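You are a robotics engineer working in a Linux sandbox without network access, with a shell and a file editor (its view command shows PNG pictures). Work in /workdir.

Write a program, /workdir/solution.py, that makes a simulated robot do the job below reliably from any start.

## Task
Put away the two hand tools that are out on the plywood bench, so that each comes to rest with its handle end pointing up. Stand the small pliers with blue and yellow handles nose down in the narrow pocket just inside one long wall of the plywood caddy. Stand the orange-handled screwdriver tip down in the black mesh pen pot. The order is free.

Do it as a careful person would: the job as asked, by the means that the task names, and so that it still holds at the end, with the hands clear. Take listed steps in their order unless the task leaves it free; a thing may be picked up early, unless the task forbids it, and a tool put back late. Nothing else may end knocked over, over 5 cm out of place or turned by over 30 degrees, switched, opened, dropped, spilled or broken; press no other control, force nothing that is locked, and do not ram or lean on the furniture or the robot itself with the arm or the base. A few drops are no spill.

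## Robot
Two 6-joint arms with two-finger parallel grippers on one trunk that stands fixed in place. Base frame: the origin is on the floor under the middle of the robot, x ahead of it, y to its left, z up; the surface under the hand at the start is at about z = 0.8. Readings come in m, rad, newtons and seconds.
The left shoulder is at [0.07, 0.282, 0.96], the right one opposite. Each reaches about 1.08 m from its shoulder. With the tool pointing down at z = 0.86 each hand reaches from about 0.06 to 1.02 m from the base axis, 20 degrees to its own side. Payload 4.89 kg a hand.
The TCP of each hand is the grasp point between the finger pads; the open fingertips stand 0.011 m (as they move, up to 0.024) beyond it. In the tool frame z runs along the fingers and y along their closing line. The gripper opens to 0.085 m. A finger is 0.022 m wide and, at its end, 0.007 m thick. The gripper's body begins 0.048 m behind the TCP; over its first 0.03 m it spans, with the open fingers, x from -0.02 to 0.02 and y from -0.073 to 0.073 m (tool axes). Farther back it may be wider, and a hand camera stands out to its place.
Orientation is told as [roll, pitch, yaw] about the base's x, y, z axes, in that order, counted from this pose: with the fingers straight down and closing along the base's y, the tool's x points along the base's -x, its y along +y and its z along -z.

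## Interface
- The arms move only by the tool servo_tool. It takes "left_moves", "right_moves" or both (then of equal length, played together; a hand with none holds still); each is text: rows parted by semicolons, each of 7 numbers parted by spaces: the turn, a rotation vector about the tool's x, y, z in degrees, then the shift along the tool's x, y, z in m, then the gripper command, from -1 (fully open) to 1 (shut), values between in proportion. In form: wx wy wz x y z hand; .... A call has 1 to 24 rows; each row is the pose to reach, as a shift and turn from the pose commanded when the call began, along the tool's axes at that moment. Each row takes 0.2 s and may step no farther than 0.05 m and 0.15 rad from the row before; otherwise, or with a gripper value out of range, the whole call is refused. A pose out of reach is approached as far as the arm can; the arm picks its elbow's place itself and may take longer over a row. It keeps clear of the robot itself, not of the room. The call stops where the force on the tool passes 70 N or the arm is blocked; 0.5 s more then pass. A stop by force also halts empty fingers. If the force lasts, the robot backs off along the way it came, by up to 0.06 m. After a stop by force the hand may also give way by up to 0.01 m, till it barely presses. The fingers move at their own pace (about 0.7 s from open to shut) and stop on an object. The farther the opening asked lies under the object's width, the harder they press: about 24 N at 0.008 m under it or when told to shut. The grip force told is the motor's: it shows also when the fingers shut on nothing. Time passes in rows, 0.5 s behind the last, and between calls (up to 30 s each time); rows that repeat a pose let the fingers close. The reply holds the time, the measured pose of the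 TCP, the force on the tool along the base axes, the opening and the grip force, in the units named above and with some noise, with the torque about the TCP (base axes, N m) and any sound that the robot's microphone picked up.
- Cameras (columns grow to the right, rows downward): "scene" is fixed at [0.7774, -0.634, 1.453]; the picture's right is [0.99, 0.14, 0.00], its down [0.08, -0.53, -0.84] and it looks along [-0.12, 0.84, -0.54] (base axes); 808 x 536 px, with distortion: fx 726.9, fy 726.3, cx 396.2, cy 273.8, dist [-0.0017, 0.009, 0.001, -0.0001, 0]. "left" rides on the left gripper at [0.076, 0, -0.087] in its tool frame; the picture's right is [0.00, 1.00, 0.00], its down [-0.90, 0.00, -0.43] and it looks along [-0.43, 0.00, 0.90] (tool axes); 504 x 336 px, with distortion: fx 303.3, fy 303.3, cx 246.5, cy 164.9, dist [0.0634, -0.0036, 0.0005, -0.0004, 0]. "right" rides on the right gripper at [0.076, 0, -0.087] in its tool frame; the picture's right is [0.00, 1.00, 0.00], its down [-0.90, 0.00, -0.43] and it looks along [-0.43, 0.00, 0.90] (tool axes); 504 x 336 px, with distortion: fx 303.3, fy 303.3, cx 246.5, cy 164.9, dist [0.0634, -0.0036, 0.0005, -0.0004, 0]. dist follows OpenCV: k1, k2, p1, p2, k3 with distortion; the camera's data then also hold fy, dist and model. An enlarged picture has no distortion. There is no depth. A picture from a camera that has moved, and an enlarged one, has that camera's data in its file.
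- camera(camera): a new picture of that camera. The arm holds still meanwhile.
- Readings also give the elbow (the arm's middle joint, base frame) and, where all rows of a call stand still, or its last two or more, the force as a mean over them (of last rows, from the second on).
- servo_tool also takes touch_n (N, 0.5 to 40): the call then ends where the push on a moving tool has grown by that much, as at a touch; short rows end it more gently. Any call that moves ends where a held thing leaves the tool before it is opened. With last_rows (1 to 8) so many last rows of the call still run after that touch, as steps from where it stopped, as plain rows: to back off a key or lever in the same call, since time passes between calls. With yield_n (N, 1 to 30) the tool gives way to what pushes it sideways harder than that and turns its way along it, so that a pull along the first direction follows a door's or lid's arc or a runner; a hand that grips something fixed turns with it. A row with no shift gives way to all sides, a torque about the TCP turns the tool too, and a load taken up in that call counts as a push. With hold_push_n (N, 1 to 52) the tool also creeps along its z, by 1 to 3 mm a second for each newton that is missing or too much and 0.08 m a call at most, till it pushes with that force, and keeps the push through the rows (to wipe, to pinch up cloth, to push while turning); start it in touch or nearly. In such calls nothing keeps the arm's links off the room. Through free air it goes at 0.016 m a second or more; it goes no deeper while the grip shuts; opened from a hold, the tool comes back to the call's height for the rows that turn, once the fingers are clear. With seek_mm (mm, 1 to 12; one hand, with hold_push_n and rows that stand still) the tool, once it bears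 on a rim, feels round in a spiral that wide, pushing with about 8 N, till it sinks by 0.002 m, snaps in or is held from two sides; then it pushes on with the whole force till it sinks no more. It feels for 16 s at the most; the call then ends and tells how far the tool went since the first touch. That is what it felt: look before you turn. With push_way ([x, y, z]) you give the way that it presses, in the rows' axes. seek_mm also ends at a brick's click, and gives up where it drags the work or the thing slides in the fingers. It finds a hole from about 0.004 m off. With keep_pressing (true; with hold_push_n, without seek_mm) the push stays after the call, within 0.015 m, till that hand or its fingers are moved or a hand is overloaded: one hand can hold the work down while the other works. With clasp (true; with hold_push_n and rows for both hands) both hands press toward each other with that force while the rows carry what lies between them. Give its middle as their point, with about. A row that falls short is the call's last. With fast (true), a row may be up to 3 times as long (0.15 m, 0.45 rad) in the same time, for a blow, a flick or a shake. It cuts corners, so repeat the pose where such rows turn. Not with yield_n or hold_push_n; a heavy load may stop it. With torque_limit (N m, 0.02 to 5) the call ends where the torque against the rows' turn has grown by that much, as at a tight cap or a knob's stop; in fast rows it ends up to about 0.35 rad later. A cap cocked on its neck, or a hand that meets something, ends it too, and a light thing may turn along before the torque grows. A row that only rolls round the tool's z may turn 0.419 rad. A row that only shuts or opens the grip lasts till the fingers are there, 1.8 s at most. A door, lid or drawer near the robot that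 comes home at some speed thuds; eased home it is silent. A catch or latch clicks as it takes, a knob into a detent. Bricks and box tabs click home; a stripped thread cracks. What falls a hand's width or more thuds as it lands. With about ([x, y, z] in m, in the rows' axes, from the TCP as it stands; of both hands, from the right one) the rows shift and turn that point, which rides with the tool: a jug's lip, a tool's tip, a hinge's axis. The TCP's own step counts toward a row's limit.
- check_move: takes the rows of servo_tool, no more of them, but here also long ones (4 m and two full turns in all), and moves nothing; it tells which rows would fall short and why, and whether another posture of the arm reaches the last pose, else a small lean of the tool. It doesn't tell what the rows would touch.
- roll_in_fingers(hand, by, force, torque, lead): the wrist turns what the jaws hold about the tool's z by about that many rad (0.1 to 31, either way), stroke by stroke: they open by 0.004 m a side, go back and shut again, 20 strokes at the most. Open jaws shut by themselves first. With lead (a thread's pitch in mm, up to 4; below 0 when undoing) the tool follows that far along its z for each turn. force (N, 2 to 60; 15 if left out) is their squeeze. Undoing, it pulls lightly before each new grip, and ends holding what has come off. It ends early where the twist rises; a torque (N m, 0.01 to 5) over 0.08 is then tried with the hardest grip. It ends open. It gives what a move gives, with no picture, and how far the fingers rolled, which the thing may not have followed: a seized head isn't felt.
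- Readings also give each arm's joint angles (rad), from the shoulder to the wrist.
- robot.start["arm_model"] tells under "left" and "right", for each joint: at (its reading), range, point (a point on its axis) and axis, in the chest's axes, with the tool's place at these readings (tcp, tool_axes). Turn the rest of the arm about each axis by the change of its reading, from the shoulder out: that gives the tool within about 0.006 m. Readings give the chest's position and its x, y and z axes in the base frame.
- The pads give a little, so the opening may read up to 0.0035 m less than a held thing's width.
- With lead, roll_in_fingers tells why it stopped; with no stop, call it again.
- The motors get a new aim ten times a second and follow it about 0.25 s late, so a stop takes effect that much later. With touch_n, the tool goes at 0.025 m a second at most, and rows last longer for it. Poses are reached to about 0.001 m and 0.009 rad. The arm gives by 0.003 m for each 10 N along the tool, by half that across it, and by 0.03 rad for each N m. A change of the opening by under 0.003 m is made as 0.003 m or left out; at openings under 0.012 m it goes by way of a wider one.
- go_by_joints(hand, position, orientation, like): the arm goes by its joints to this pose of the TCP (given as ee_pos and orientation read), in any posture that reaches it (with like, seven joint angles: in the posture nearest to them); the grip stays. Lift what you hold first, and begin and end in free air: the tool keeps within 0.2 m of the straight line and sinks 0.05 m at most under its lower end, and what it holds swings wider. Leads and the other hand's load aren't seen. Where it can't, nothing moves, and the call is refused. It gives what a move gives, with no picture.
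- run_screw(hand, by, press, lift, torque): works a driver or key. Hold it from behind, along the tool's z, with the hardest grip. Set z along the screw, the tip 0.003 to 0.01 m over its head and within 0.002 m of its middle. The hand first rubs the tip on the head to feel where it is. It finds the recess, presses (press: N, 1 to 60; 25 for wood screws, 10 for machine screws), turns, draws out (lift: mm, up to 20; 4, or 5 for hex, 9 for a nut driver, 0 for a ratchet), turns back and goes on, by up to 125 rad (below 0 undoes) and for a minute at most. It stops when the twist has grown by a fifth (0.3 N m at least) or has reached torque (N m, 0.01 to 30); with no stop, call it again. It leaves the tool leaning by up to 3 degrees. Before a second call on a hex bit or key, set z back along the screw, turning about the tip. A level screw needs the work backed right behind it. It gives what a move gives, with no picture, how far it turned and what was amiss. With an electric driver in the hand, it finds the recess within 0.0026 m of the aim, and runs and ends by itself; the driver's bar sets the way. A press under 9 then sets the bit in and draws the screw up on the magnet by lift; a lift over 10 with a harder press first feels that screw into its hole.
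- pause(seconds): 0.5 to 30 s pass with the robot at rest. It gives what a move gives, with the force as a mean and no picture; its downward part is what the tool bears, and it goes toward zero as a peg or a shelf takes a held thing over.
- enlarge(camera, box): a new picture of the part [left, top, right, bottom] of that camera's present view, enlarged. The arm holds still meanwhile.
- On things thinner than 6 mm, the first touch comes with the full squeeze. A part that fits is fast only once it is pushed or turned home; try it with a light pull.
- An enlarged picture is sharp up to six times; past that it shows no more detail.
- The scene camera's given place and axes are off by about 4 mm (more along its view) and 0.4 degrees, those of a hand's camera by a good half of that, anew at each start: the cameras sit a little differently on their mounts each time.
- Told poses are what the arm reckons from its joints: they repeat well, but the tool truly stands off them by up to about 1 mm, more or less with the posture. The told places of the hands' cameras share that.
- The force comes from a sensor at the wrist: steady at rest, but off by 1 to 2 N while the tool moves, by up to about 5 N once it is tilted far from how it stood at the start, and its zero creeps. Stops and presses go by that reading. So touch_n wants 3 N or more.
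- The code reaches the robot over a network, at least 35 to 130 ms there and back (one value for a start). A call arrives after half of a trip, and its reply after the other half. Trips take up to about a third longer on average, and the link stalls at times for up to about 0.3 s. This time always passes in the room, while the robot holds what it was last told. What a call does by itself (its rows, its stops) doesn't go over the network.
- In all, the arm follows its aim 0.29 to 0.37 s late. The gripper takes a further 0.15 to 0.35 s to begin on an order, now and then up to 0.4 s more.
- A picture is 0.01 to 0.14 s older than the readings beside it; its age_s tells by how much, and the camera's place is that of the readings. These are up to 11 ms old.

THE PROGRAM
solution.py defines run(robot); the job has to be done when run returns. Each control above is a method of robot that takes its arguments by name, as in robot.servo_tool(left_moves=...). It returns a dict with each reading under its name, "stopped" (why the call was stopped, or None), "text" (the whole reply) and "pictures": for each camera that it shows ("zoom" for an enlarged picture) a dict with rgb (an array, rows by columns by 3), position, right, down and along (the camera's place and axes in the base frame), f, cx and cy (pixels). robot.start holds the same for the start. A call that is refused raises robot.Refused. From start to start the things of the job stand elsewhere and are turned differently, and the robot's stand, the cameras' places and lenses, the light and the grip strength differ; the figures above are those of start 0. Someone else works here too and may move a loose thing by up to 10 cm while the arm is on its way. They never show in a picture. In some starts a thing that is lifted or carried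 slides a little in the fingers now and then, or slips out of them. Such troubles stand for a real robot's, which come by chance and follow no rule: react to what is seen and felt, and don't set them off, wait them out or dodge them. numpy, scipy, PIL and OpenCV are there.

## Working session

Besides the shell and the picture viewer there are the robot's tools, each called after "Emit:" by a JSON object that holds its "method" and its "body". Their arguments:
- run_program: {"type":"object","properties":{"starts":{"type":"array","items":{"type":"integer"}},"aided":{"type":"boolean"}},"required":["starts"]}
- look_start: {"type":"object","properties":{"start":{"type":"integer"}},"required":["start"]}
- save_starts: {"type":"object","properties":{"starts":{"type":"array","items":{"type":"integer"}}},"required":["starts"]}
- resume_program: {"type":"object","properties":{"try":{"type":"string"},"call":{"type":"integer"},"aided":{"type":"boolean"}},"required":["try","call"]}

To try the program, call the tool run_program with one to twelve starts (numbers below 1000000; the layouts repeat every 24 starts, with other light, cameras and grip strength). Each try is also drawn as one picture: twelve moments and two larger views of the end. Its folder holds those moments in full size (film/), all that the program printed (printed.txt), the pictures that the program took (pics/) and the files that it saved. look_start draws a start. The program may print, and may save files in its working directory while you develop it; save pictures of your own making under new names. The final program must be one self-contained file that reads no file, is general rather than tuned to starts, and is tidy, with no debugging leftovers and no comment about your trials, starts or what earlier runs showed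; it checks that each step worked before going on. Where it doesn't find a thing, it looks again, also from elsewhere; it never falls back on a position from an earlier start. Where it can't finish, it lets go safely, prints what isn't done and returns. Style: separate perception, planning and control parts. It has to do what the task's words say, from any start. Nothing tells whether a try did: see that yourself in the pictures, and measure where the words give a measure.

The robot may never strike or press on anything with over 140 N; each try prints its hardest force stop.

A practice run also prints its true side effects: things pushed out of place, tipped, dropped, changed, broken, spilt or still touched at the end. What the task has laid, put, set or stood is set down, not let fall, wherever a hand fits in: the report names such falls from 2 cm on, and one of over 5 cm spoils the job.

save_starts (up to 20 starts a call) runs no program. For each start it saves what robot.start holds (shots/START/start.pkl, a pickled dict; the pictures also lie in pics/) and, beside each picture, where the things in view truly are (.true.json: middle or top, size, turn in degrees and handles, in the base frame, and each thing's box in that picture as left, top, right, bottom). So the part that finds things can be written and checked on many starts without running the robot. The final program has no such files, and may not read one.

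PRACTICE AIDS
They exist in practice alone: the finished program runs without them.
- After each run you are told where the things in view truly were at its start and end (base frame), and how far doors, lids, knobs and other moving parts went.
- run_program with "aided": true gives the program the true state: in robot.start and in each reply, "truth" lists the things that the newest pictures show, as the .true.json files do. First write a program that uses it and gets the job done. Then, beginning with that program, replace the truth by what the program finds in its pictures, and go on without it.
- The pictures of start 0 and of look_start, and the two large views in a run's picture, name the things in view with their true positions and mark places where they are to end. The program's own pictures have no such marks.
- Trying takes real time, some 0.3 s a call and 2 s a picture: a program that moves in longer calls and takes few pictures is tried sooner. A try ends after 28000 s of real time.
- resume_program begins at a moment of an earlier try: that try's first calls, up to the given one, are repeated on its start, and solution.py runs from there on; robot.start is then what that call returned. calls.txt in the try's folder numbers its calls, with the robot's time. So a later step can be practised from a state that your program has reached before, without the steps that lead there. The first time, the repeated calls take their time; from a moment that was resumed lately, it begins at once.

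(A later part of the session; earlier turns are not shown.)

```bash
cd /workdir && cat src/b_perception.py
```

```text
# ======================================================================================
# Perception
# ======================================================================================

SEARCH_X, SEARCH_Y = (0.2, 1.25), (-0.65, 0.65)
CAMERA_ERROR, GREATEST_LEAN = 0.005, 35 * DEG
LEAST_SUPPORT, GOOD_SUPPORT, LEAST_EXTENT = 0.42, 0.72, 0.06


def ramp(value, low, high):
    return np.clip((value - low) / (high - low), 0, 1)


def colour_evidence(rgb):
    """For each colour, a picture of how well the pixels show it, from 0 to 1. The bench has rgb = 1."""
    r, g, b = cv2.split(cv2.GaussianBlur(rgb, (0, 0), 0.7))
    light = (r + g + b) / 3
    red, yellow = (r - g) / (light + 0.05), (g - b) / (light + 0.05)
    return {"blue": np.minimum(ramp(-red - yellow, 0.55, 0.95), ramp(-yellow, 0.3, 0.45)),
            "yellow": ramp(g - 1.45 * b, 0.04, 0.22),
            "orange": ramp(red - 0.25 * yellow, 0.13, 0.3),
            "dark": ramp(light, 0.75, 0.35) * ramp(yellow, 0.03, -0.1),
            "shade": ramp(np.log(light + 0.03), 0.15, -1.4),
            "caddy": ramp(yellow, 0.12, 0.32),
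            "lit": ramp(light, 0.3, 0.75),
            "other": 1 - ramp(np.abs(red), 0.18, 0.1) * ramp(np.abs(yellow - 0.02), 0.2, 0.1) * ramp(light, 0.25, 0.4)}


class View:
    """One picture, freed of distortion, with its camera and with what else stands in it."""

    def __init__(self, picture, bench_colour=None):
        self.place = np.array(picture["position"])
        self.axes = np.array([picture["right"], picture["down"], picture["along"]]).T
        self.f, self.centre = picture["f"], np.array([picture["cx"], picture["cy"]])
        rgb = np.float32(picture["rgb"])
        self.shape = rgb.shape[:2]
        self.blocked = np.full(self.shape, np.inf, np.float32)
        if "dist" in picture:
            given, wanted = (np.array([[self.f, 0, self.centre[0]], [0, fy, self.centre[1]], [0, 0, 1]])
                             for fy in (picture["fy"], self.f))
            u, v = cv2.initUndistortRectifyMap(given, np.array(picture["dist"]), None, wanted, self.shape[::-1], cv2.CV_32FC1)
            rgb = cv2.remap(rgb, u, v, cv2.INTER_LINEAR, borderMode=cv2.BORDER_REPLICATE)
            self.blocked[~self.contains(np.dstack([u, v]))] = 0
        self.bench_colour = self.find_bench_colour(rgb) if bench_colour is None else bench_colour
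        self.evidence = colour_evidence(rgb / np.float32(self.bench_colour))

    def behind(self, spheres):
        """The same view, knowing that these spheres block the sight."""
        view, nearest = copy.copy(self), np.full(self.shape, np.inf, np.float32)
        pixels, depth = self.project(spheres[:, :3])
        radii = self.f * spheres[:, 3] * np.linalg.norm(spheres[:, :3] - self.place, axis=1) / np.maximum(depth, 0.01) ** 2
        for i in np.argsort(-depth):
            if depth[i] > 1.5 * spheres[i, 3] + 0.01:
                cv2.circle(nearest, np.int32(pixels[i] + 0.5), int(radii[i] + 0.5), depth[i], -1)
        view.blocked = np.minimum(self.blocked, nearest)
        return view

    def find_bench_colour(self, rgb):
        points = lattice(np.arange(0.4, 0.9, 0.01), np.arange(-0.25, 0.25, 0.01), [BENCH_Z])
        colours = np.stack([self.sample(channel, points, np.nan) for channel in cv2.split(rgb)], axis=1)
        wooden = colours[colours[:, 0] > 1.15 * colours[:, 2]]
        return np.median(wooden, axis=0) if len(wooden) > 50 else rgb.mean() * np.array([1.4, 1.2, 0.9])

    def project(self, points):
        local = (points - self.place) @ self.axes
        depth = local[..., 2]
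        return self.f * local[..., :2] / np.maximum(depth, 0.005)[..., None] + self.centre, depth

    def rays(self, pixels):
        """The ways from the camera to points at a depth of 1."""
        return np.c_[(pixels - self.centre) / self.f, np.ones(len(pixels))] @ self.axes.T

    def contains(self, pixels):
        return np.all((pixels >= 0) & (pixels <= np.array(self.shape[::-1]) - 1), axis=-1)

    def sample(self, image, points, unseen):
        """The image's values at points in space; unseen for those that are hidden or out of sight."""
        pixels, depth = self.project(points)
        inside = self.contains(pixels) & (depth > 0.02)
        column, row = np.moveaxis(np.int32(pixels + 0.5) * inside[..., None], -1, 0)
        return np.where(inside & (depth < self.blocked[row, column]), image[row, column], unseen)


@dataclass
class Appearance:
    """How a thing is recognised."""
    pieces: list    # convex pieces to draw it with: (colour, corners)
    marks: list     # (colour, weight, points) to search by; the very first point is searched for alone
    rests: list     # its poses at rest on the bench
    step: float     # of the search grid
    turns: int      # directions tried at each place
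    least_support: float = LEAST_SUPPORT


def round_pieces(parts):
    pieces = []
    for colour, rows in parts:
        rows = np.array(rows, float)
        ways = unit(np.gradient(rows[:, :3], axis=0))
        rings = [row[:3] + circle(row[3], 0, 12) @ np.array([X, np.cross(way, X), way]) for row, way in zip(rows, ways)]
        pieces += [(colour, np.vstack(pair)) for pair in zip(rings, rings[1:])]
    return pieces


def tool_marks(parts, weights):
    return [(colour, weight, np.vstack([along(rows, 0.015)[::-1, :3] * [1, 1, 0.97] + 0.002 * Z
                                        for name, rows in parts if name == colour]))
            for colour, weight in weights.items()]


def pot_appearance():
    rim = [np.vstack([circle(radius, z, 24) for radius in (POT_RADIUS - 0.003, POT_RADIUS)
                      for z in (POT_HEIGHT - 0.003, POT_HEIGHT)]).reshape(4, 24, 3)[:, [i - 1, i]].reshape(-1, 3)
           for i in range(24)]
    foot = np.vstack([circle(POT_RADIUS, z, 24) for z in (0, POT_FLOOR)])
    marks = [("dark", 0.7, np.vstack([POT_FLOOR * Z, circle(0.018, POT_FLOOR, 5), circle(0.033, POT_FLOOR, 12)])),
             ("shade", 0.3, circle(POT_RADIUS - 0.001, POT_HEIGHT - 0.001, 16)),
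             ("dark", -0.7, np.vstack([circle(POT_RADIUS + 0.012, z, 16) for z in (0, POT_HEIGHT)]))]
    return Appearance([("shade", corners) for corners in rim + [foot]], marks, [np.eye(4)], 0.005, 1, 0.38)


def caddy_appearance():
    (front, back), (right, left), ply, top = CADDY_X, CADDY_Y, CADDY_PLY, [CADDY_HEIGHT]
    burnt = [lattice([back - ply, back], CADDY_Y, top), lattice(POCKET_HALF[0] + np.array([0, ply]), CADDY_DIVIDERS_Y[1:], top)]
    burnt += [lattice([front + ply, back], [y - ply / 2, y + ply / 2], top)
              for y in (right + ply / 2, left - ply / 2, *CADDY_DIVIDERS_Y)]
    pieces = [("caddy", lattice(CADDY_X, CADDY_Y, [0, CADDY_HEIGHT])), ("lit", lattice([front, front + ply], CADDY_Y, top))]
    xs, ys = np.linspace(front + 0.01, back - 0.01, 3), np.linspace(right + 0.012, left - 0.012, 7)
    around = np.vstack([lattice([front - 0.025], ys, [0]), lattice([back + 0.02], ys, top),
                        lattice(xs, [right - 0.025, left + 0.025], [0, CADDY_HEIGHT])])
    marks = [("caddy", 1.0, np.vstack([(front, 0.03, CADDY_HEIGHT / 2), lattice(xs, ys, [0.01, CADDY_HEIGHT - 0.01])])),
             ("caddy", -0.7, around), ("dark", 0.15, lead_spheres()[10:36:3, :3])]
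    return Appearance(pieces + [(None, corners) for corners in burnt], marks, [np.eye(4)], 0.012, 48, 0.33)


APPEARANCES = {
    PLIERS: Appearance(round_pieces(PLIERS_PARTS), tool_marks(PLIERS_PARTS, {"blue": 0.45, "yellow": 0.4, "dark": 0.15}),
                       [np.eye(4), PLIERS.lying], 0.004, 36),
    SCREWDRIVER: Appearance(round_pieces(SCREWDRIVER_PARTS),
                            tool_marks(SCREWDRIVER_PARTS, {"orange": 0.5, "dark": 0.3, "other": 0.2}),
                            [SCREWDRIVER.lying], 0.005, 72),
    POT: pot_appearance(),
    CADDY: caddy_appearance()}


def mark_score(marks, poses, views):
    """How well each pose explains the pictures, from the colours at the marks."""
    score = 1.0
    for colour, weight, points in marks:
        placed = transform(poses, points)
        shown = np.mean([view.sample(view.evidence[colour], placed, 0.2).mean(axis=-1) for view in views], axis=0)
        score = score * (0.03 + (shown if weight > 0 else 1 - shown)) ** abs(weight)
    return score


def resting_poses(thing, views):
    """Poses at rest on the bench, at the places where the pictures show the thing's first colour."""
    look = APPEARANCES[thing]
    colour, _, (anchor, *_) = look.marks[0]
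    grid = lattice(np.arange(*SEARCH_X, look.step), np.arange(*SEARCH_Y, look.step), [BENCH_Z])
    poses = []
    for rest in look.rests:
        point = transform(rest, anchor[None])[0]
        promise = sum(view.sample(view.evidence[colour], grid + point[2] * Z, 0.1) for view in views)
        places = grid[np.argsort(-promise)[:15000 // look.turns]]
        turned = turn(Z, np.arange(look.turns) * 2 * np.pi / look.turns) @ shift(-point * (X + Y)) @ rest
        poses.append((shift(places)[:, None] @ turned).reshape(-1, 4, 4))
    return np.concatenate(poses)


def loose_poses(tool, views):
    """Poses in any attitude, round the points in space where the pictures agree on the tool's first colour."""
    marks, random = APPEARANCES[tool].marks, np.random.default_rng(0)
    colour, _, (anchor, *_) = marks[0]
    grid = lattice(np.arange(*SEARCH_X, 0.008), np.arange(*SEARCH_Y, 0.008), BENCH_Z + np.arange(0.008, 0.2, 0.008))
    places = grid[np.argsort(-sum(view.sample(view.evidence[colour], grid, 0.1) for view in views))[:60]]
    poses = make_pose(Rotation.random(12000, random).as_matrix(), random.choice(places, 12000))
    for spread in (1, 0.5):
        best = np.repeat(poses[np.argsort(-mark_score(marks, poses @ shift(-anchor), views))[:100]], 40, axis=0)
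        poses = best @ make_pose(rotation_of(random.normal(0, spread * 0.15, (4000, 3))), random.normal(0, spread * 0.003, (4000, 3)))
    return poses @ shift(-anchor)


def likeliest(thing, poses, views, count):
    """The few poses that explain the pictures best and lie well apart."""
    score = mark_score(APPEARANCES[thing].marks, poses, views)
    ends = transform(poses, thing.spheres[[0, -1], :3])
    best = []
    while len(best) < count and score.max() > 0.2:
        best.append(poses[score.argmax()])
        score[np.linalg.norm(ends - ends[score.argmax()], axis=-1).max(axis=1) < 0.04] = 0
    return best


def outline(thing, pose, view, offset):
    """The visible borders of the thing's colours, drawn at a pose: (colour, pixels, outward normals, depths)."""
    pieces = [(colour, *view.project(transform(pose, corners))) for colour, corners in APPEARANCES[thing].pieces]
    pieces = sorted((piece for piece in pieces if piece[2].min() > 0.02), key=lambda piece: -piece[2].max())
    drawn = np.zeros(view.shape, np.uint8)
    for number, (_, pixels, _) in enumerate(pieces, 1):
        cv2.fillConvexPoly(drawn, cv2.convexHull(np.int32(16 * (pixels + offset))), number, shift=4)
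    depth = np.array([0] + [piece[2].mean() for piece in pieces], np.float32)[drawn]
    hidden = cv2.dilate(np.uint8(view.blocked <= depth), np.ones((7, 7)), borderValue=1)
    for colour in sorted({piece[0] for piece in pieces if piece[0]}):
        mask = np.uint8([False] + [piece[0] == colour for piece in pieces])[drawn]
        row, column = np.nonzero(mask > np.maximum(cv2.erode(mask, np.uint8([[0, 1, 0], [1, 1, 1], [0, 1, 0]])), hidden))
        if len(row) >= 10:
            smooth = cv2.GaussianBlur(np.float32(mask), (0, 0), 1.5)
            inward = np.c_[smooth[row, column + 1] - smooth[row, column - 1], smooth[row + 1, column] - smooth[row - 1, column]]
            yield colour, np.c_[column, row].astype(float), -unit(inward), depth[row, column]


def edge_offsets(image, pixels, normals, reach):
    """How far outward of each pixel the image falls off most steeply, within reach pixels, and how steeply."""
    step = max(reach / 10, 0.75)
    stops = np.arange(-int(reach / step) - 2, int(reach / step) + 3) * step
    where = np.float32(pixels[:, None] + stops[:, None] * normals[:, None])
    values = cv2.remap(image, where, None, cv2.INTER_LINEAR, borderMode=cv2.BORDER_REPLICATE)
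    fall, stops = values[:, :-4] + values[:, 1:-3] - values[:, 3:-1] - values[:, 4:], stops[2:-2]
    peak = (fall * (1 - 0.5 * (stops / reach) ** 2)).argmax(axis=1)
    near = np.maximum(fall - 0.5 * fall[np.arange(len(peak)), peak, None], 0) * (np.abs(stops - stops[peak, None]) < 2.5 * step)
    return near @ stops / (near.sum(axis=1) + 1e-9), fall[np.arange(len(peak)), peak] / 2


@dataclass
class Fit:
    pose: np.ndarray
    support: float      # the share of its visible outline that the pictures bear out
    extent: float       # the length of that outline, over all pictures


def refine(thing, pose, views, pivot, spread, reach=0.01):
    """Fit the thing's outline to the colour edges in the views.

    spread tells how far the pose may be off: turns about the axes of the pose pivot, then shifts along them.
    A single view gives the pose as its camera sees it; of several, each may shift by its mounting error.
    """
    change = np.zeros(6 + 2 * len(views))
    stiffness = np.diag(1 / np.r_[spread, np.full(2 * len(views), CAMERA_ERROR if len(views) > 1 else 1e-6)] ** 2)
    scales = [view.f / max(view.project(transform(pose, thing.spheres[:, :3]))[1].mean(), 0.03) for view in views]
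    moved = pose
    for span in np.geomspace(reach, 0.0015, 7):
        slopes, errors, weights, noises = [], [], [], []
        for k, (view, scale) in enumerate(zip(views, scales)):
            offset = scale * change[6 + 2 * k:8 + 2 * k]
            for colour, pixels, normals, depth in outline(thing, moved, view, offset):
                found, fall = edge_offsets(view.evidence[colour], pixels, normals, max(span * scale, 3))
                rays = view.rays(pixels - offset)
                pull = (normals @ view.axes.T[:2] - dot(normals, rays @ view.axes[:, :2])[:, None] * view.axes[:, 2])
                pull = pull * (view.f / scale / depth)[:, None] @ pivot[:3, :3]
                slope = np.zeros((len(pixels), len(change)))
                slope[:, :3] = np.cross(transform(inverse(pivot), view.place + rays * depth[:, None]) - change[3:6], pull)
                slope[:, 3:6], slope[:, 6 + 2 * k:8 + 2 * k] = pull, normals
                slopes.append(slope)
                errors.append(found / scale)
                weights.append(np.c_[ramp(fall, 0.1, 0.4), np.full(len(pixels), 1 / scale)])
                noises.append(np.full(len(pixels), 0.0004 + 0.7 / scale))
        if not slopes:
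            return Fit(pose, 0.0, 0.0)
        slope, error, (trust, length), noise = np.vstack(slopes), np.concatenate(errors), np.vstack(weights).T, np.concatenate(noises)
        step = np.zeros(len(change))
        for _ in range(4):
            weight = trust * length * (15 * len(views) / length.sum()) / noise ** 2 / (1 + ((error - slope @ step) / (noise + span / 4)) ** 2) ** 2
            step = np.linalg.solve((slope.T * weight) @ slope + stiffness, slope.T @ (weight * error) - stiffness @ change)
        change += step
        moved = pivot @ make_pose(rotation_of(change[:3]), change[3:6]) @ inverse(pivot) @ pose
    borne_out = trust * (np.abs(error - slope @ step) < 0.0007 + 1.5 * noise)
    return Fit(moved, float(borne_out @ length / length.sum()), float(length.sum()))


def middle_of(thing, pose):
    return transform(pose, thing.spheres[:, :3]).mean(axis=0)


def best_fit(fits, least_support=LEAST_SUPPORT):
    """The best supported of the fits, which are made only until one is convincing; None if none will do."""
    best = None
    for fit in fits:
        if fit.support > (best.support if best else least_support) and fit.extent > LEAST_EXTENT:
            best = fit
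            if fit.support > GOOD_SUPPORT:
                break
    return best


def refine_resting(thing, pose, views):
    return refine(thing, pose, views, shift(middle_of(thing, pose)), [1e-4, 1e-4, 20 * DEG, 0.02, 0.02, 1e-5])


def refine_freely(thing, pose, views):
    return refine(thing, pose, views, shift(middle_of(thing, pose)), [15 * DEG] * 3 + [0.015] * 3)


def find_on_bench(thing, views):
    guesses = likeliest(thing, resting_poses(thing, views), views, 4)
    return best_fit((refine_resting(thing, pose, views) for pose in guesses), APPEARANCES[thing].least_support)


def is_resting(thing, pose):
    return any(np.allclose(pose[2], rest[2] + [0, 0, 0, BENCH_Z], atol=0.001) for rest in APPEARANCES[thing].rests)


def find_tool(tool, views):
    """A tool anywhere: at rest on the bare bench, unless the pictures speak for another pose."""
    resting = find_on_bench(tool, views)
    loose = best_fit(refine_freely(tool, pose, views) for pose in likeliest(tool, loose_poses(tool, views), views, 3))
    return simpler(tool, resting, loose)


def simpler(tool, resting, loose):
    if resting and loose:
        heights = [np.sort(transform(fit.pose, tool.spheres[:, :3])[:, 2]) for fit in (resting, loose)]
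        is_raised = (heights[1] - heights[0]).max() > 0.008
        return loose if loose.support > resting.support + (-0.02 if is_raised else 0.12) else resting
    return resting or loose


def find_again(thing, pose, views):
    """A thing that should still be at about this pose."""
    return best_fit([(refine_resting if is_resting(thing, pose) else refine_freely)(thing, pose, views)])


def find_all(views):
    """The poses of the things that the views show. What is found first may hide the rest."""
    poses = {}
    for thing in (CADDY, SCREWDRIVER, PLIERS, POT):
        fit = find_tool(thing, views) if thing in TOOLS else find_on_bench(thing, views)
        if fit:
            poses[thing] = fit.pose
            views = [view.behind(swollen(moved_spheres(fit.pose, thing.spheres), 0.003)) for view in views]
    return poses


def find_in_hand(tool, hand_pose, held, views):
    """A tool that was last at the pose held in the hand's frame, and may have slid."""
    slides = [np.eye(4)] + [slide for s in (-1, 1) for slide in (
        turn(Y, s * 14 * DEG), turn(held[:3, 2], s * 14 * DEG), shift(s * 0.01 * held[:3, 2]))]
    spread = [8 * DEG, 15 * DEG, 8 * DEG, 0.006, 0.004, 0.006]
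    return best_fit(refine(tool, hand_pose @ slide @ held, views, hand_pose, spread, 0.006) for slide in slides)


def find_pocket(caddy, view):
    """The caddy as one camera sees it from close above."""
    view = view.behind(swollen(moved_spheres(caddy, lead_spheres()), 0.002))
    spread = [0.2 * DEG, 0.2 * DEG, 3 * DEG, 0.01, 0.01, 0.003]
    nudges = [(0, 0, 0), (0.01, 0, 0), (-0.01, 0, 0), (0, 0.01, 0), (0, -0.01, 0)]
    return best_fit(refine(CADDY, shift(nudge) @ caddy, [view], shift(middle_of(CADDY, caddy)), spread) for nudge in nudges)


def is_home(tool, pose, home):
    """Whether the tool stands in its home, working end down on the floor there."""
    local = inverse(home) @ pose
    rim = CADDY_HEIGHT if tool is PLIERS else POT_HEIGHT
    if local[2, 2] < np.cos(GREATEST_LEAN) or local[2, 3] > 0.4 * rim:
        return False
    at_rim = local[:2, 3] + local[:2, 2] * (rim - local[2, 3]) / local[2, 2]
    if tool is PLIERS:
        return bool(np.all(np.abs(at_rim) < np.add(POCKET_HALF, 0.008)))
    return bool(np.linalg.norm(at_rim) < POT_RADIUS + 0.008)


class BenchMap:
    """Where the bench is bare, and spheres that cover the clutter: all the columns behind which no view
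    sees bare bench. Broad patches are taken for flat things, such as sheets and lids."""

    CELL, BROAD = 0.008, 17

    def __init__(self, views, poses):
        xs, ys = np.arange(*SEARCH_X, self.CELL), np.arange(*SEARCH_Y, self.CELL)
        points = lattice(xs, ys, BENCH_Z + np.arange(0.003, 0.1, 0.01)).reshape(len(xs), len(ys), -1, 3)
        known, taken = np.zeros((2, len(xs), len(ys)), bool)
        for thing, pose in poses.items():
            spheres = moved_spheres(pose, thing.spheres)
            views = [view.behind(swollen(spheres, 0.012)) for view in views]
            near = cKDTree(spheres[:, :2]).query(points[:, :, 0, :2], distance_upper_bound=0.02)[0] < 1
            known, taken = known | near, taken | near & (thing not in TOOLS)
        shown = np.array([view.sample(cv2.dilate(cv2.medianBlur(view.evidence["other"], 3), np.ones((3, 3))), points, np.nan)
                          for view in views])
        solid = np.cumprod(~np.any(shown < 0.3, axis=0), axis=-1, dtype=bool)
        top = np.zeros(known.shape, np.uint8)
        wood = np.argwhere(ndimage.binary_opening(~solid[..., 0], iterations=3))
        if len(wood):
            cv2.fillConvexPoly(top, cv2.convexHull(np.int32(wood[:, ::-1])), 1)
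        covered = ndimage.binary_opening(solid[..., 0] & np.any(shown[..., 0] > 0.5, axis=0) & ~known, np.ones((2, 2)))
        flat = ndimage.binary_dilation(ndimage.binary_opening(covered, np.ones((self.BROAD, self.BROAD))), iterations=3)
        solid &= (covered & ~flat & ndimage.binary_erosion(top, iterations=3))[..., None]
        self.clutter = with_radius(points[solid & ~ndimage.binary_erosion(solid)], 0.005)
        bare = (top > 0) & ~covered & ~taken
        self.rooms = self.CELL * (ndimage.distance_transform_edt(bare) - ndimage.distance_transform_edt(~bare))

    def room(self, points):
        """How far the bench is bare round the places under the points; below 0 where it is not."""
        cells = (points[..., :2] - [SEARCH_X[0], SEARCH_Y[0]]) / self.CELL
        return ndimage.map_coordinates(self.rooms, np.moveaxis(cells, -1, 0), order=1, mode="nearest")
```

```bash
cd /workdir && cat src/c_planning.py
```

```text
# ======================================================================================
# Planning
# ======================================================================================

FULL_OPENING = 0.085


def fingertip_reach(opening):
    """How far the fingertips stand beyond the TCP."""
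    return float(np.interp(opening, [0, 0.03, 0.05, 0.07, 0.085], [0.024, 0.0235, 0.0213, 0.0168, 0.011]))


def hand_spheres(opening):
    """Spheres in the tool frame that cover the fingers, the gripper's body and the camera."""
    half, tip = opening / 2, fingertip_reach(opening)
    rows = [along([(0, 0, -0.092, 0.041), (0, 0, -0.15, 0.041)], 0.02),
            along([(0.035, 0, -0.125, 0.012), (0.075, 0, -0.107, 0.012)], 0.02),
            [(0.083, 0, -0.102, 0.026), (-0.038, 0, -0.095, 0.022), (-0.038, 0, -0.118, 0.022)]]
    for s in (-1, 1):
        pad = lattice([-0.007, 0, 0.007], [s * (half + 0.0035)], [tip - 0.004])
        back = lattice([-0.005, 0.005], [s * (half + 0.0065)], tip - np.array([0.013, 0.022, 0.031]))
        rows += [with_radius(pad, 0.0042), with_radius(back, 0.007)]
        for x in (-0.007, 0.007):
            rows += [along([(x, s * (half + 0.018), tip - 0.047, 0.014), (x, s * 0.056, tip - 0.1, 0.014)], 0.018),
                     along([(x, s * (half + 0.012), tip - 0.05, 0.013), (x, s * 0.015, -0.066, 0.014)], 0.02)[1:]]
    return np.vstack(rows)


class Arm:
    """Kinematics of one arm, in the posture family that it starts in."""

    def __init__(self, start, hand):
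        model = start["arm_model"][hand]
        self.joints = [i for i, (low, high) in enumerate(model["range"]) if low < high]
        chest = make_pose(np.transpose(start["chest axes"]), start["chest position"])
        self.at = np.array(model["at"])[self.joints]
        self.limits = np.array(model["range"])[self.joints] + [0.015, -0.015]
        self.limits[2, 0], self.limits[4] = 0.1, (0.5, 2.64)    # neither a stretched elbow nor a folded wrist
        self.points = transform(chest, np.array(model["point"])[self.joints])
        self.axes = unit(np.array(model["axis"])[self.joints] @ chest[:3, :3].T)
        self.home = read_pose(start, hand)
        _, shoulder, elbow, wrist1, wrist2, flange = self.points
        self.wrist = wrist2 + self.axes[4] * dot(flange - wrist2, self.axes[4])
        inward = self.axes[1] * dot(shoulder - elbow, self.axes[1])
        links = [(1, shoulder, elbow + inward, 0.062), (2, elbow, wrist1, 0.05),
                 (3, wrist1 - 0.015 * unit(wrist2 - wrist1), wrist2, 0.046),
                 (4, wrist2 - 0.015 * unit(self.wrist - wrist2), self.wrist, 0.046),
                 (4, self.wrist + 0.015 * unit(self.wrist - flange), flange, 0.044)]
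        self.links = [(joint, with_radius(along([a, b], 0.04), radius)) for joint, a, b, radius in links]

    def link_poses(self, q):
        """For postures (N, 6), each link's displacement from the start posture."""
        poses, total = [], np.eye(4)
        for axis, point, angle in zip(self.axes, self.points, (q - self.at).T):
            total = total @ shift(point) @ turn(axis, angle) @ shift(-point)
            poses.append(total)
        return poses

    def tool_poses(self, q):
        return self.link_poses(q)[-1] @ self.home

    def spheres(self, q, carried):
        """Centres (N, M, 3) and radii of the spheres that cover the arm and of those that its tool frame
        carries, and the joint that moves each."""
        poses, links = self.link_poses(q), self.links + [(5, moved_spheres(self.home, carried))]
        centres = np.concatenate([transform(poses[joint], rows[:, :3]) for joint, rows in links], axis=1)
        radii = np.concatenate([rows[:, 3] for _, rows in links])
        return centres, radii, np.concatenate([np.full(len(rows), joint) for joint, rows in links])

    def slack(self, q):
        """How far each joint is from the ends of its range; below 0 for a pose out of reach."""
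        return np.minimum(q - self.limits[:, 0], self.limits[:, 1] - q)

    def postures(self, poses):
        """Joint angles (N, 6) for tool poses (N, 4, 4)."""
        base, shoulder, elbow, wrist1 = self.points[:4]
        lift, bend, roll = self.axes[1], self.axes[4], self.axes[5]
        moved = poses @ inverse(self.home)
        wrist = transform(moved, self.wrist[None])[:, 0]

        def plane_angle(point):
            reach = point - base
            offset = dot(self.wrist - base, lift) / np.hypot(reach[..., 0], reach[..., 1])
            return np.arctan2(reach[..., 1], reach[..., 0]) + np.arccos(np.clip(offset, -1, 1))

        def in_plane(v):
            return v - lift * dot(v, lift)[..., None]

        pan = plane_angle(wrist) - plane_angle(self.wrist)
        unpanned = shift(base) @ turn(Z, -pan) @ shift(-base) @ moved
        wrist, new_roll = transform(unpanned, self.wrist[None])[:, 0], unpanned[:, :3, :3] @ roll
        new_bend = unit(np.cross(lift, new_roll)) * np.sign(dot(bend, np.cross(lift, roll)))
        pitch = signed_angle(bend, new_bend, lift)
        pitched = rotation_of(pitch[:, None] * lift)
        upper, fore = in_plane(elbow - shoulder), in_plane(wrist1 - elbow)
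        goal = in_plane(wrist - pitched @ (self.wrist - wrist1) - shoulder)
        cosine = (dot(goal, goal) - upper @ upper - fore @ fore) / (2 * np.linalg.norm(upper) * np.linalg.norm(fore))
        start_fold = signed_angle(upper, fore, lift)
        fold = np.sign(start_fold) * np.arccos(np.clip(cosine, -1, 1)) - start_fold
        rise = signed_angle(upper + rotation_of(fold[:, None] * lift) @ fore, goal, lift)
        q = self.at + np.c_[pan * self.axes[0, 2], rise, fold, (pitch - rise - fold) * dot(self.axes[3], lift),
                            signed_angle(pitched @ roll, new_roll, new_bend),
                            -signed_angle(bend, np.einsum("nij,ni->nj", unpanned[:, :3, :3], new_bend), roll)]
        middle = self.limits.mean(axis=1)
        return (q - middle + np.pi) % (2 * np.pi) - np.pi + middle


class Space:
    """What one arm has to keep clear of: the bench, the wall with its shelf, things, and the rest of the robot."""

    FAR = 0.03
    FLAT_THINGS, WALL_FITTINGS, STAND_FRONT = 0.015, 0.03, 0.2
    SHELF_DEPTH, SHELF_END, SHELF_Z = 0.25, 0.2, 1.22

    def __init__(self, arm, obstacles, wall):
        """obstacles: arrays of spheres. wall: a pose on the wall's face behind the pocket, with x into the wall."""
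        self.arm, self.wall = arm, wall
        self.obstacles = [(cKDTree(s[:, :3]), s[:, 3]) for s in obstacles if len(s)]

    def beside(self, spheres):
        """The same space with one more obstacle."""
        space = Space(self.arm, [spheres], self.wall)
        space.obstacles += self.obstacles
        return space

    def distance(self, centres, radii):
        """Free distance, FAR at the most, round each of the spheres (N, M, 3), apart from the bench."""
        radii = np.broadcast_to(radii, centres.shape[:2])
        into_wall, along_wall, _ = np.moveaxis(transform(inverse(self.wall), centres), -1, 0)
        shelf = np.maximum.reduce([-into_wall - self.SHELF_DEPTH, self.SHELF_END - along_wall, self.SHELF_Z - centres[..., 2]])
        stand = np.maximum(centres[..., 0] - self.STAND_FRONT, centres[..., 2] - BENCH_Z)
        free = np.minimum(np.minimum.reduce([-into_wall - self.WALL_FITTINGS, shelf, stand]) - radii, self.FAR)
        for tree, sizes in self.obstacles:
            reach = radii + sizes.max() + self.FAR
            near = np.all((centres > tree.mins - reach[..., None]) & (centres < tree.maxes + reach[..., None]), axis=-1)
            if near.any():
                apart, nearest = tree.query(centres[near], distance_upper_bound=reach[near].max())
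                free[near] = np.minimum(free[near], apart - radii[near] - np.r_[sizes, 0][nearest])
        return free

    def gaps(self, q, carried, landing=False):
        """Free distance round each sphere of the arm and of what it carries, for postures (N, 6).
        When landing, the fingers and their load are meant to come down to the bench."""
        centres, radii, joint = self.arm.spheres(q, carried)
        bulky, inner = radii > 0.02, joint <= 2
        above = centres[..., 2] - radii - BENCH_Z
        above = np.where(bulky, above - self.FLAT_THINGS, 3 * above + 0.015 if landing else above)
        outer = bulky & (joint == 5)
        own = np.linalg.norm(centres[:, outer, None] - centres[:, None, inner], axis=-1) - radii[outer, None] - radii[inner]
        return np.hstack([np.minimum(self.distance(centres, radii), above), own.min(axis=2) - 0.015])

    def clearance(self, poses, carried):
        """Least free distance at each of the tool poses (..., 4, 4) of a landing; -inf where out of reach."""
        q = self.arm.postures(poses.reshape(-1, 4, 4))
        usable = self.arm.slack(q).min(axis=1) > 0
        free = np.full(len(q), -np.inf)
        if usable.any():
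            free[usable] = self.gaps(q[usable], carried, landing=True).min(axis=1)
        return free.reshape(poses.shape[:-2])

    def path_clearance(self, paths, carried):
        """Least free distance along short paths (..., N, 4, 4); -inf where the joints would have to jump."""
        q = self.arm.postures(paths.reshape(-1, 4, 4)).reshape(paths.shape[:-2] + (6,))
        return np.where(np.ptp(q, axis=-2).max(axis=-1) < 1.5, self.clearance(paths, carried).min(axis=-1), -np.inf)


def loaded_hand(tool, held):
    return np.vstack([hand_spheres(tool.width), moved_spheres(held, tool.spheres[::3])])


def plan_route(space, a, b, carried):
    """A path of tool poses from a to b, and whether it is clear: a line of postures, bent away from the obstacles."""
    arm, knots, levers = space.arm, 8, [0.7, 0.7, 0.5, 0.3, 0.3, 0.15]
    ends = arm.postures(np.array([a, b]))
    first_gaps, last_gaps = space.gaps(ends, carried)
    low, high = np.tile(arm.limits.T + [[0.02], [-0.02]], knots - 2)
    coarse, fine = (np.maximum(1 - np.abs(np.linspace(0, knots - 1, count)[:, None] - np.arange(knots)), 0) for count in (43, 127))
    strides = np.kron(np.diff(np.eye(knots), axis=0), np.diag(levers))

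    def corners(inner):
        return np.vstack([ends[0], inner.reshape(-1, 6), ends[1]])

    def shortfall(q, wanted, growth):
        """What the gaps along paths (..., N, 6) lack. Near the ends they need only grow from what they are there."""
        t = np.linspace(0, 1, q.shape[-2])[:, None]
        wanted = np.minimum(np.minimum(first_gaps + growth * t, last_gaps + growth * (1 - t)), wanted)
        return np.maximum(wanted - space.gaps(q.reshape(-1, 6), carried).reshape(q.shape[:-1] + (-1,)), 0)

    def closeness(q):
        return 8 * np.linalg.norm(shortfall(q, space.FAR, 0.1), axis=-1)

    def residuals(inner):
        return np.r_[closeness(coarse @ corners(inner)), strides @ corners(inner).ravel()]

    def slopes(inner):
        nudged = closeness(coarse @ corners(inner) + 1e-3 * np.eye(7, 6)[:, None])
        rates = np.einsum("jn,nk->nkj", (nudged[:6] - nudged[6]) / 1e-3, coarse[:, 1:-1])
        return np.vstack([rates.reshape(len(coarse), -1), strides[:, 6:-6]])

    best, least, share = None, np.inf, np.linspace(0, 1, knots)[1:-1, None]
    line = arm.tool_poses((1 - share) * ends[0] + share * ends[1])
    for rise in (0.06, 0.14, 0.22):
        guess = np.clip(arm.postures(shift(rise * np.sqrt(np.sin(np.pi * share)) * Z) @ line).ravel(), low + 1e-3, high - 1e-3)
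        q = fine @ corners(least_squares(residuals, guess, slopes, (low, high), ftol=0.002, max_nfev=30).x)
        lack = shortfall(q, 0.017, 0.05).max()
        if lack < least:
            best, least = arm.tool_poses(q), lack
        if least < 0.003:
            break
    return best, least < 0.003


def is_upright(pose):
    return pose[2, 2] > 0.5


@dataclass
class Grip:
    """A way to hold a tool: the fingers close across it, at a slant to its length."""
    in_tool: np.ndarray     # the hand's pose in the tool's frame
    opening: float          # on the way in
    penalty: float


def make_grip(tool, pose, slant, height, camera_on_top, play, penalty):
    """slant is the angle between the fingers and the tool's length, height the grip's distance from its working end."""
    finger = np.array([np.sin(slant), 0, -np.cos(slant)])
    side = np.array([np.cos(slant), 0, np.sin(slant)]) * (1 if camera_on_top else -1)
    bite = 0.009 if tool is PLIERS else 0.012
    if not is_upright(pose):
        bite = min(bite, (tool.depth - 0.011 * abs(np.cos(slant))) / np.sin(slant))
    place = height * Z + (bite - fingertip_reach(tool.width)) * finger
    return Grip(make_pose(np.c_[side, np.cross(finger, side), finger], place), tool.width + play, penalty)


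def grips(tool, pose):
    if tool is SCREWDRIVER:
        options = [(slant, height, on_top, abs(slant - 65) / 30 + abs(height - 0.15) * 60 + (0 if on_top else 1.5))
                   for slant in range(45, 110, 10) for height in (0.14, 0.155, 0.17) for on_top in (True, False)]
    elif is_upright(pose):
        options = [(slant, 0.094, True, abs(slant - 42) / 25) for slant in range(22, 75, 4)]
    else:
        options = [(slant, 0.09, True, abs(slant - 60) / 20) for slant in range(40, 125, 5)]
    return [make_grip(tool, pose, slant * DEG, height, on_top, play, penalty + 60 * (0.025 - play))
            for slant, height, on_top, penalty in options for play in (0.025, 0.013)]


def like_poses(tool, pose):
    """The poses that look like this one, with x toward the sides that the fingers may point to."""
    downward = pose @ turn(Z, np.arctan2(-pose[2, 1], -pose[2, 0])) if tool is SCREWDRIVER else pose
    count = 2 if tool is PLIERS else 12
    poses = downward @ turn(Z, np.arange(count) * 2 * np.pi / count)
    return poses if is_upright(pose) else poses[[poses[:, 2, 0].argmin()]]


def pick_poses(pose, grip):
    """The hand before the tool, half way, on it, and having lifted it."""
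    on = pose @ grip.in_tool
    away = unit(-on[:3, 2] + (0 if is_upright(pose) else 1) * Z)
    return shift([0.055 * away, 0.025 * away, 0 * away, 0.03 * Z]) @ on


def pick_clearance(space, tool, pose, grip):
    poses = pick_poses(pose, grip)
    return min(space.path_clearance(poses, hand_spheres(grip.opening)), space.clearance(poses[2], hand_spheres(tool.width)) + 0.002)


@dataclass
class Targets:
    """The poses at which a tool may be set down."""
    poses: np.ndarray
    penalties: np.ndarray
    heights: tuple      # above them: where the tool hangs clear, where it is looked at last, and where the search for the floor ends


def seats(tool, home):
    """The tool as it stands in its home."""
    if tool is PLIERS:
        # They lean a little along the pocket, away from the coiled lead.
        yaws = np.array([0, -3, 3]) * DEG
        poses = home @ shift([0, -0.003, CADDY_FLOOR]) @ turn(Z, yaws) @ turn(X, -5 * DEG)
        return Targets(poses, 30 * np.abs(yaws), (CADDY_HEIGHT + 0.01, 0.018, -0.007))
    # The top-heavy screwdriver stays steep only if it already bears on the rim when it is let go.
    lean, overlap = LEAN, OVERLAP
    foot = POT_INNER_RADIUS - 0.003 + overlap - (POT_HEIGHT - POT_FLOOR) * np.tan(lean)
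    poses = shift(home[:3, 3]) @ turn(Z, np.arange(-180, 180, 12) * DEG) @ shift([foot, 0, POT_FLOOR]) @ turn(Y, lean)
    return Targets(poses, np.zeros(len(poses)), (POT_HEIGHT + 0.015, 0.04, -0.015))


LEAN, OVERLAP = 12 * DEG, 0.005


def spare_places(tool, bench):
    """The tool lying just above a bare part of the bench and pointing away from the robot, as is best for taking it."""
    places = lattice(np.arange(0.5, 0.85, 0.07), np.arange(-0.21, 0.22, 0.07), [BENCH_Z + 0.012])
    lying = turn(Z, np.pi + np.array([-60, -30, 30, 60]) * DEG) @ tool.lying @ shift(-tool.length / 2 * Z)
    poses = (shift(places)[:, None] @ lying).reshape(-1, 4, 4)
    room = bench.room(transform(poses, tool.spheres[::5, :3])).min(axis=1)
    roomiest = np.argsort(-room)[:30]
    return Targets(poses[roomiest], 30 * np.maximum(0.1 - room[roomiest], 0), (0.03, 0.03, -0.03))


def drawn_back(tool, on):
    """The hand when it has let go of the tool at the poses on."""
    return shift(0.05 * unit((0.3 if tool is PLIERS else 0) * Z - on[..., :3, 2])) @ on


def crowding(free):
    return np.where(free < 0, np.inf, 150 * np.maximum(0.015 - free, 0))


def strain(arm, poses):
    """A penalty for postures near the end of the arm's reach or of its joints' ranges."""
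    slack = arm.slack(arm.postures(poses))
    return 3 * np.maximum(0.35 - slack[:, 2], 0) + 3 * np.maximum(0.25 - slack.min(axis=1), 0) + np.maximum(0.8 - slack[:, 4], 0)


def entries(held, targets):
    return shift(targets.heights[0] * Z) @ targets.poses @ inverse(held)


def place_costs(space, tool, held, targets):
    """For each target, the cost of lowering the tool to it and of letting go."""
    above, on = entries(held, targets), targets.poses @ inverse(held)
    paths = np.stack([above, (above + on) / 2, on, drawn_back(tool, on)], axis=1)
    free = np.minimum(space.path_clearance(paths, hand_spheres(tool.width + tool.release)) + 0.002,
                      space.clearance(above, loaded_hand(tool, held)))
    return crowding(free) + strain(space.arm, above) + targets.penalties


def travel_costs(arm, start, goals):
    return 0.4 * np.abs(arm.postures(goals) - arm.postures(start[None])).max(axis=1)


def plan_carry(space, start, tool, held, targets):
    """The number of the best target for a held tool and the path to above it, or (None, None)."""
    above = entries(held, targets)
    costs = place_costs(space, tool, held, targets) + travel_costs(space.arm, start, above)
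    for number in np.argsort(costs)[:min(4, np.isfinite(costs).sum())]:
        path, is_clear = plan_route(space, start, above[number], loaded_hand(tool, held))
        if is_clear:
            return number, path
    return None, None


@dataclass
class Pick:
    hand: str
    pose: np.ndarray    # of the tool, in the one of its like-looking poses that the grip refers to
    grip: Grip
    cost: float
    route: np.ndarray = None

    def is_like(self, other):
        distance, angle = gap_between(self.pose @ self.grip.in_tool, other.pose @ other.grip.in_tool)
        return self.hand == other.hand and distance < 0.012 and angle < 8 * DEG


def plan_pick(spaces, starts, tool, pose, targets, tried):
    """The best hand and grip to take the tool with and bring it to one of the targets, or None.
    Picks like those already tried come last."""
    picks = []
    for (hand, space), grip in itertools.product(spaces.items(), grips(tool, pose)):
        held, onward = inverse(grip.in_tool), None
        for variant in like_poses(tool, pose):
            free, poses = pick_clearance(space, tool, variant, grip), pick_poses(variant, grip)
            if free > 0.001:
                onward = place_costs(space, tool, held, targets) if onward is None else onward
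                going = np.min(onward + travel_costs(space.arm, poses[-1], entries(held, targets)))
                pick = Pick(hand, variant, grip, going + grip.penalty + crowding(free) + strain(space.arm, poses).max())
                pick.cost += 3 * sum(map(pick.is_like, tried))
                picks += [pick] if np.isfinite(pick.cost) else []
    for pick in sorted(picks, key=lambda pick: pick.cost)[:6]:
        space = spaces[pick.hand].beside(moved_spheres(pose, tool.spheres))
        pick.route, is_clear = plan_route(space, starts[pick.hand], pick_poses(pick.pose, pick.grip)[0], hand_spheres(pick.grip.opening))
        if is_clear:
            return pick
    return None


# For the left hand: where its camera stands, what it looks at, and about which way its picture's rows grow.
# The right hand is its mirror image. The first is where the hands wait: high up at their own side.
VIEWPOINTS = [((0.36, 0.42, 1.25), (0.75, 0.0, 0.85), Z), ((0.58, 0.24, 1.22), (0.76, 0.06, 0.8), X + Z),
              ((0.45, 0.3, 1.25), (0.52, 0.14, 0.8), X + Z)]


def viewing_pose(arm, viewpoint):
    place, point, rows = np.array(viewpoint) * [1, np.sign(arm.points[0, 1]), 1]
    ahead = unit(point - place)
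    right = unit(np.cross(rows, ahead))
    return make_pose(np.c_[right, np.cross(ahead, right), ahead], place) @ inverse(HAND_CAMERA)
```

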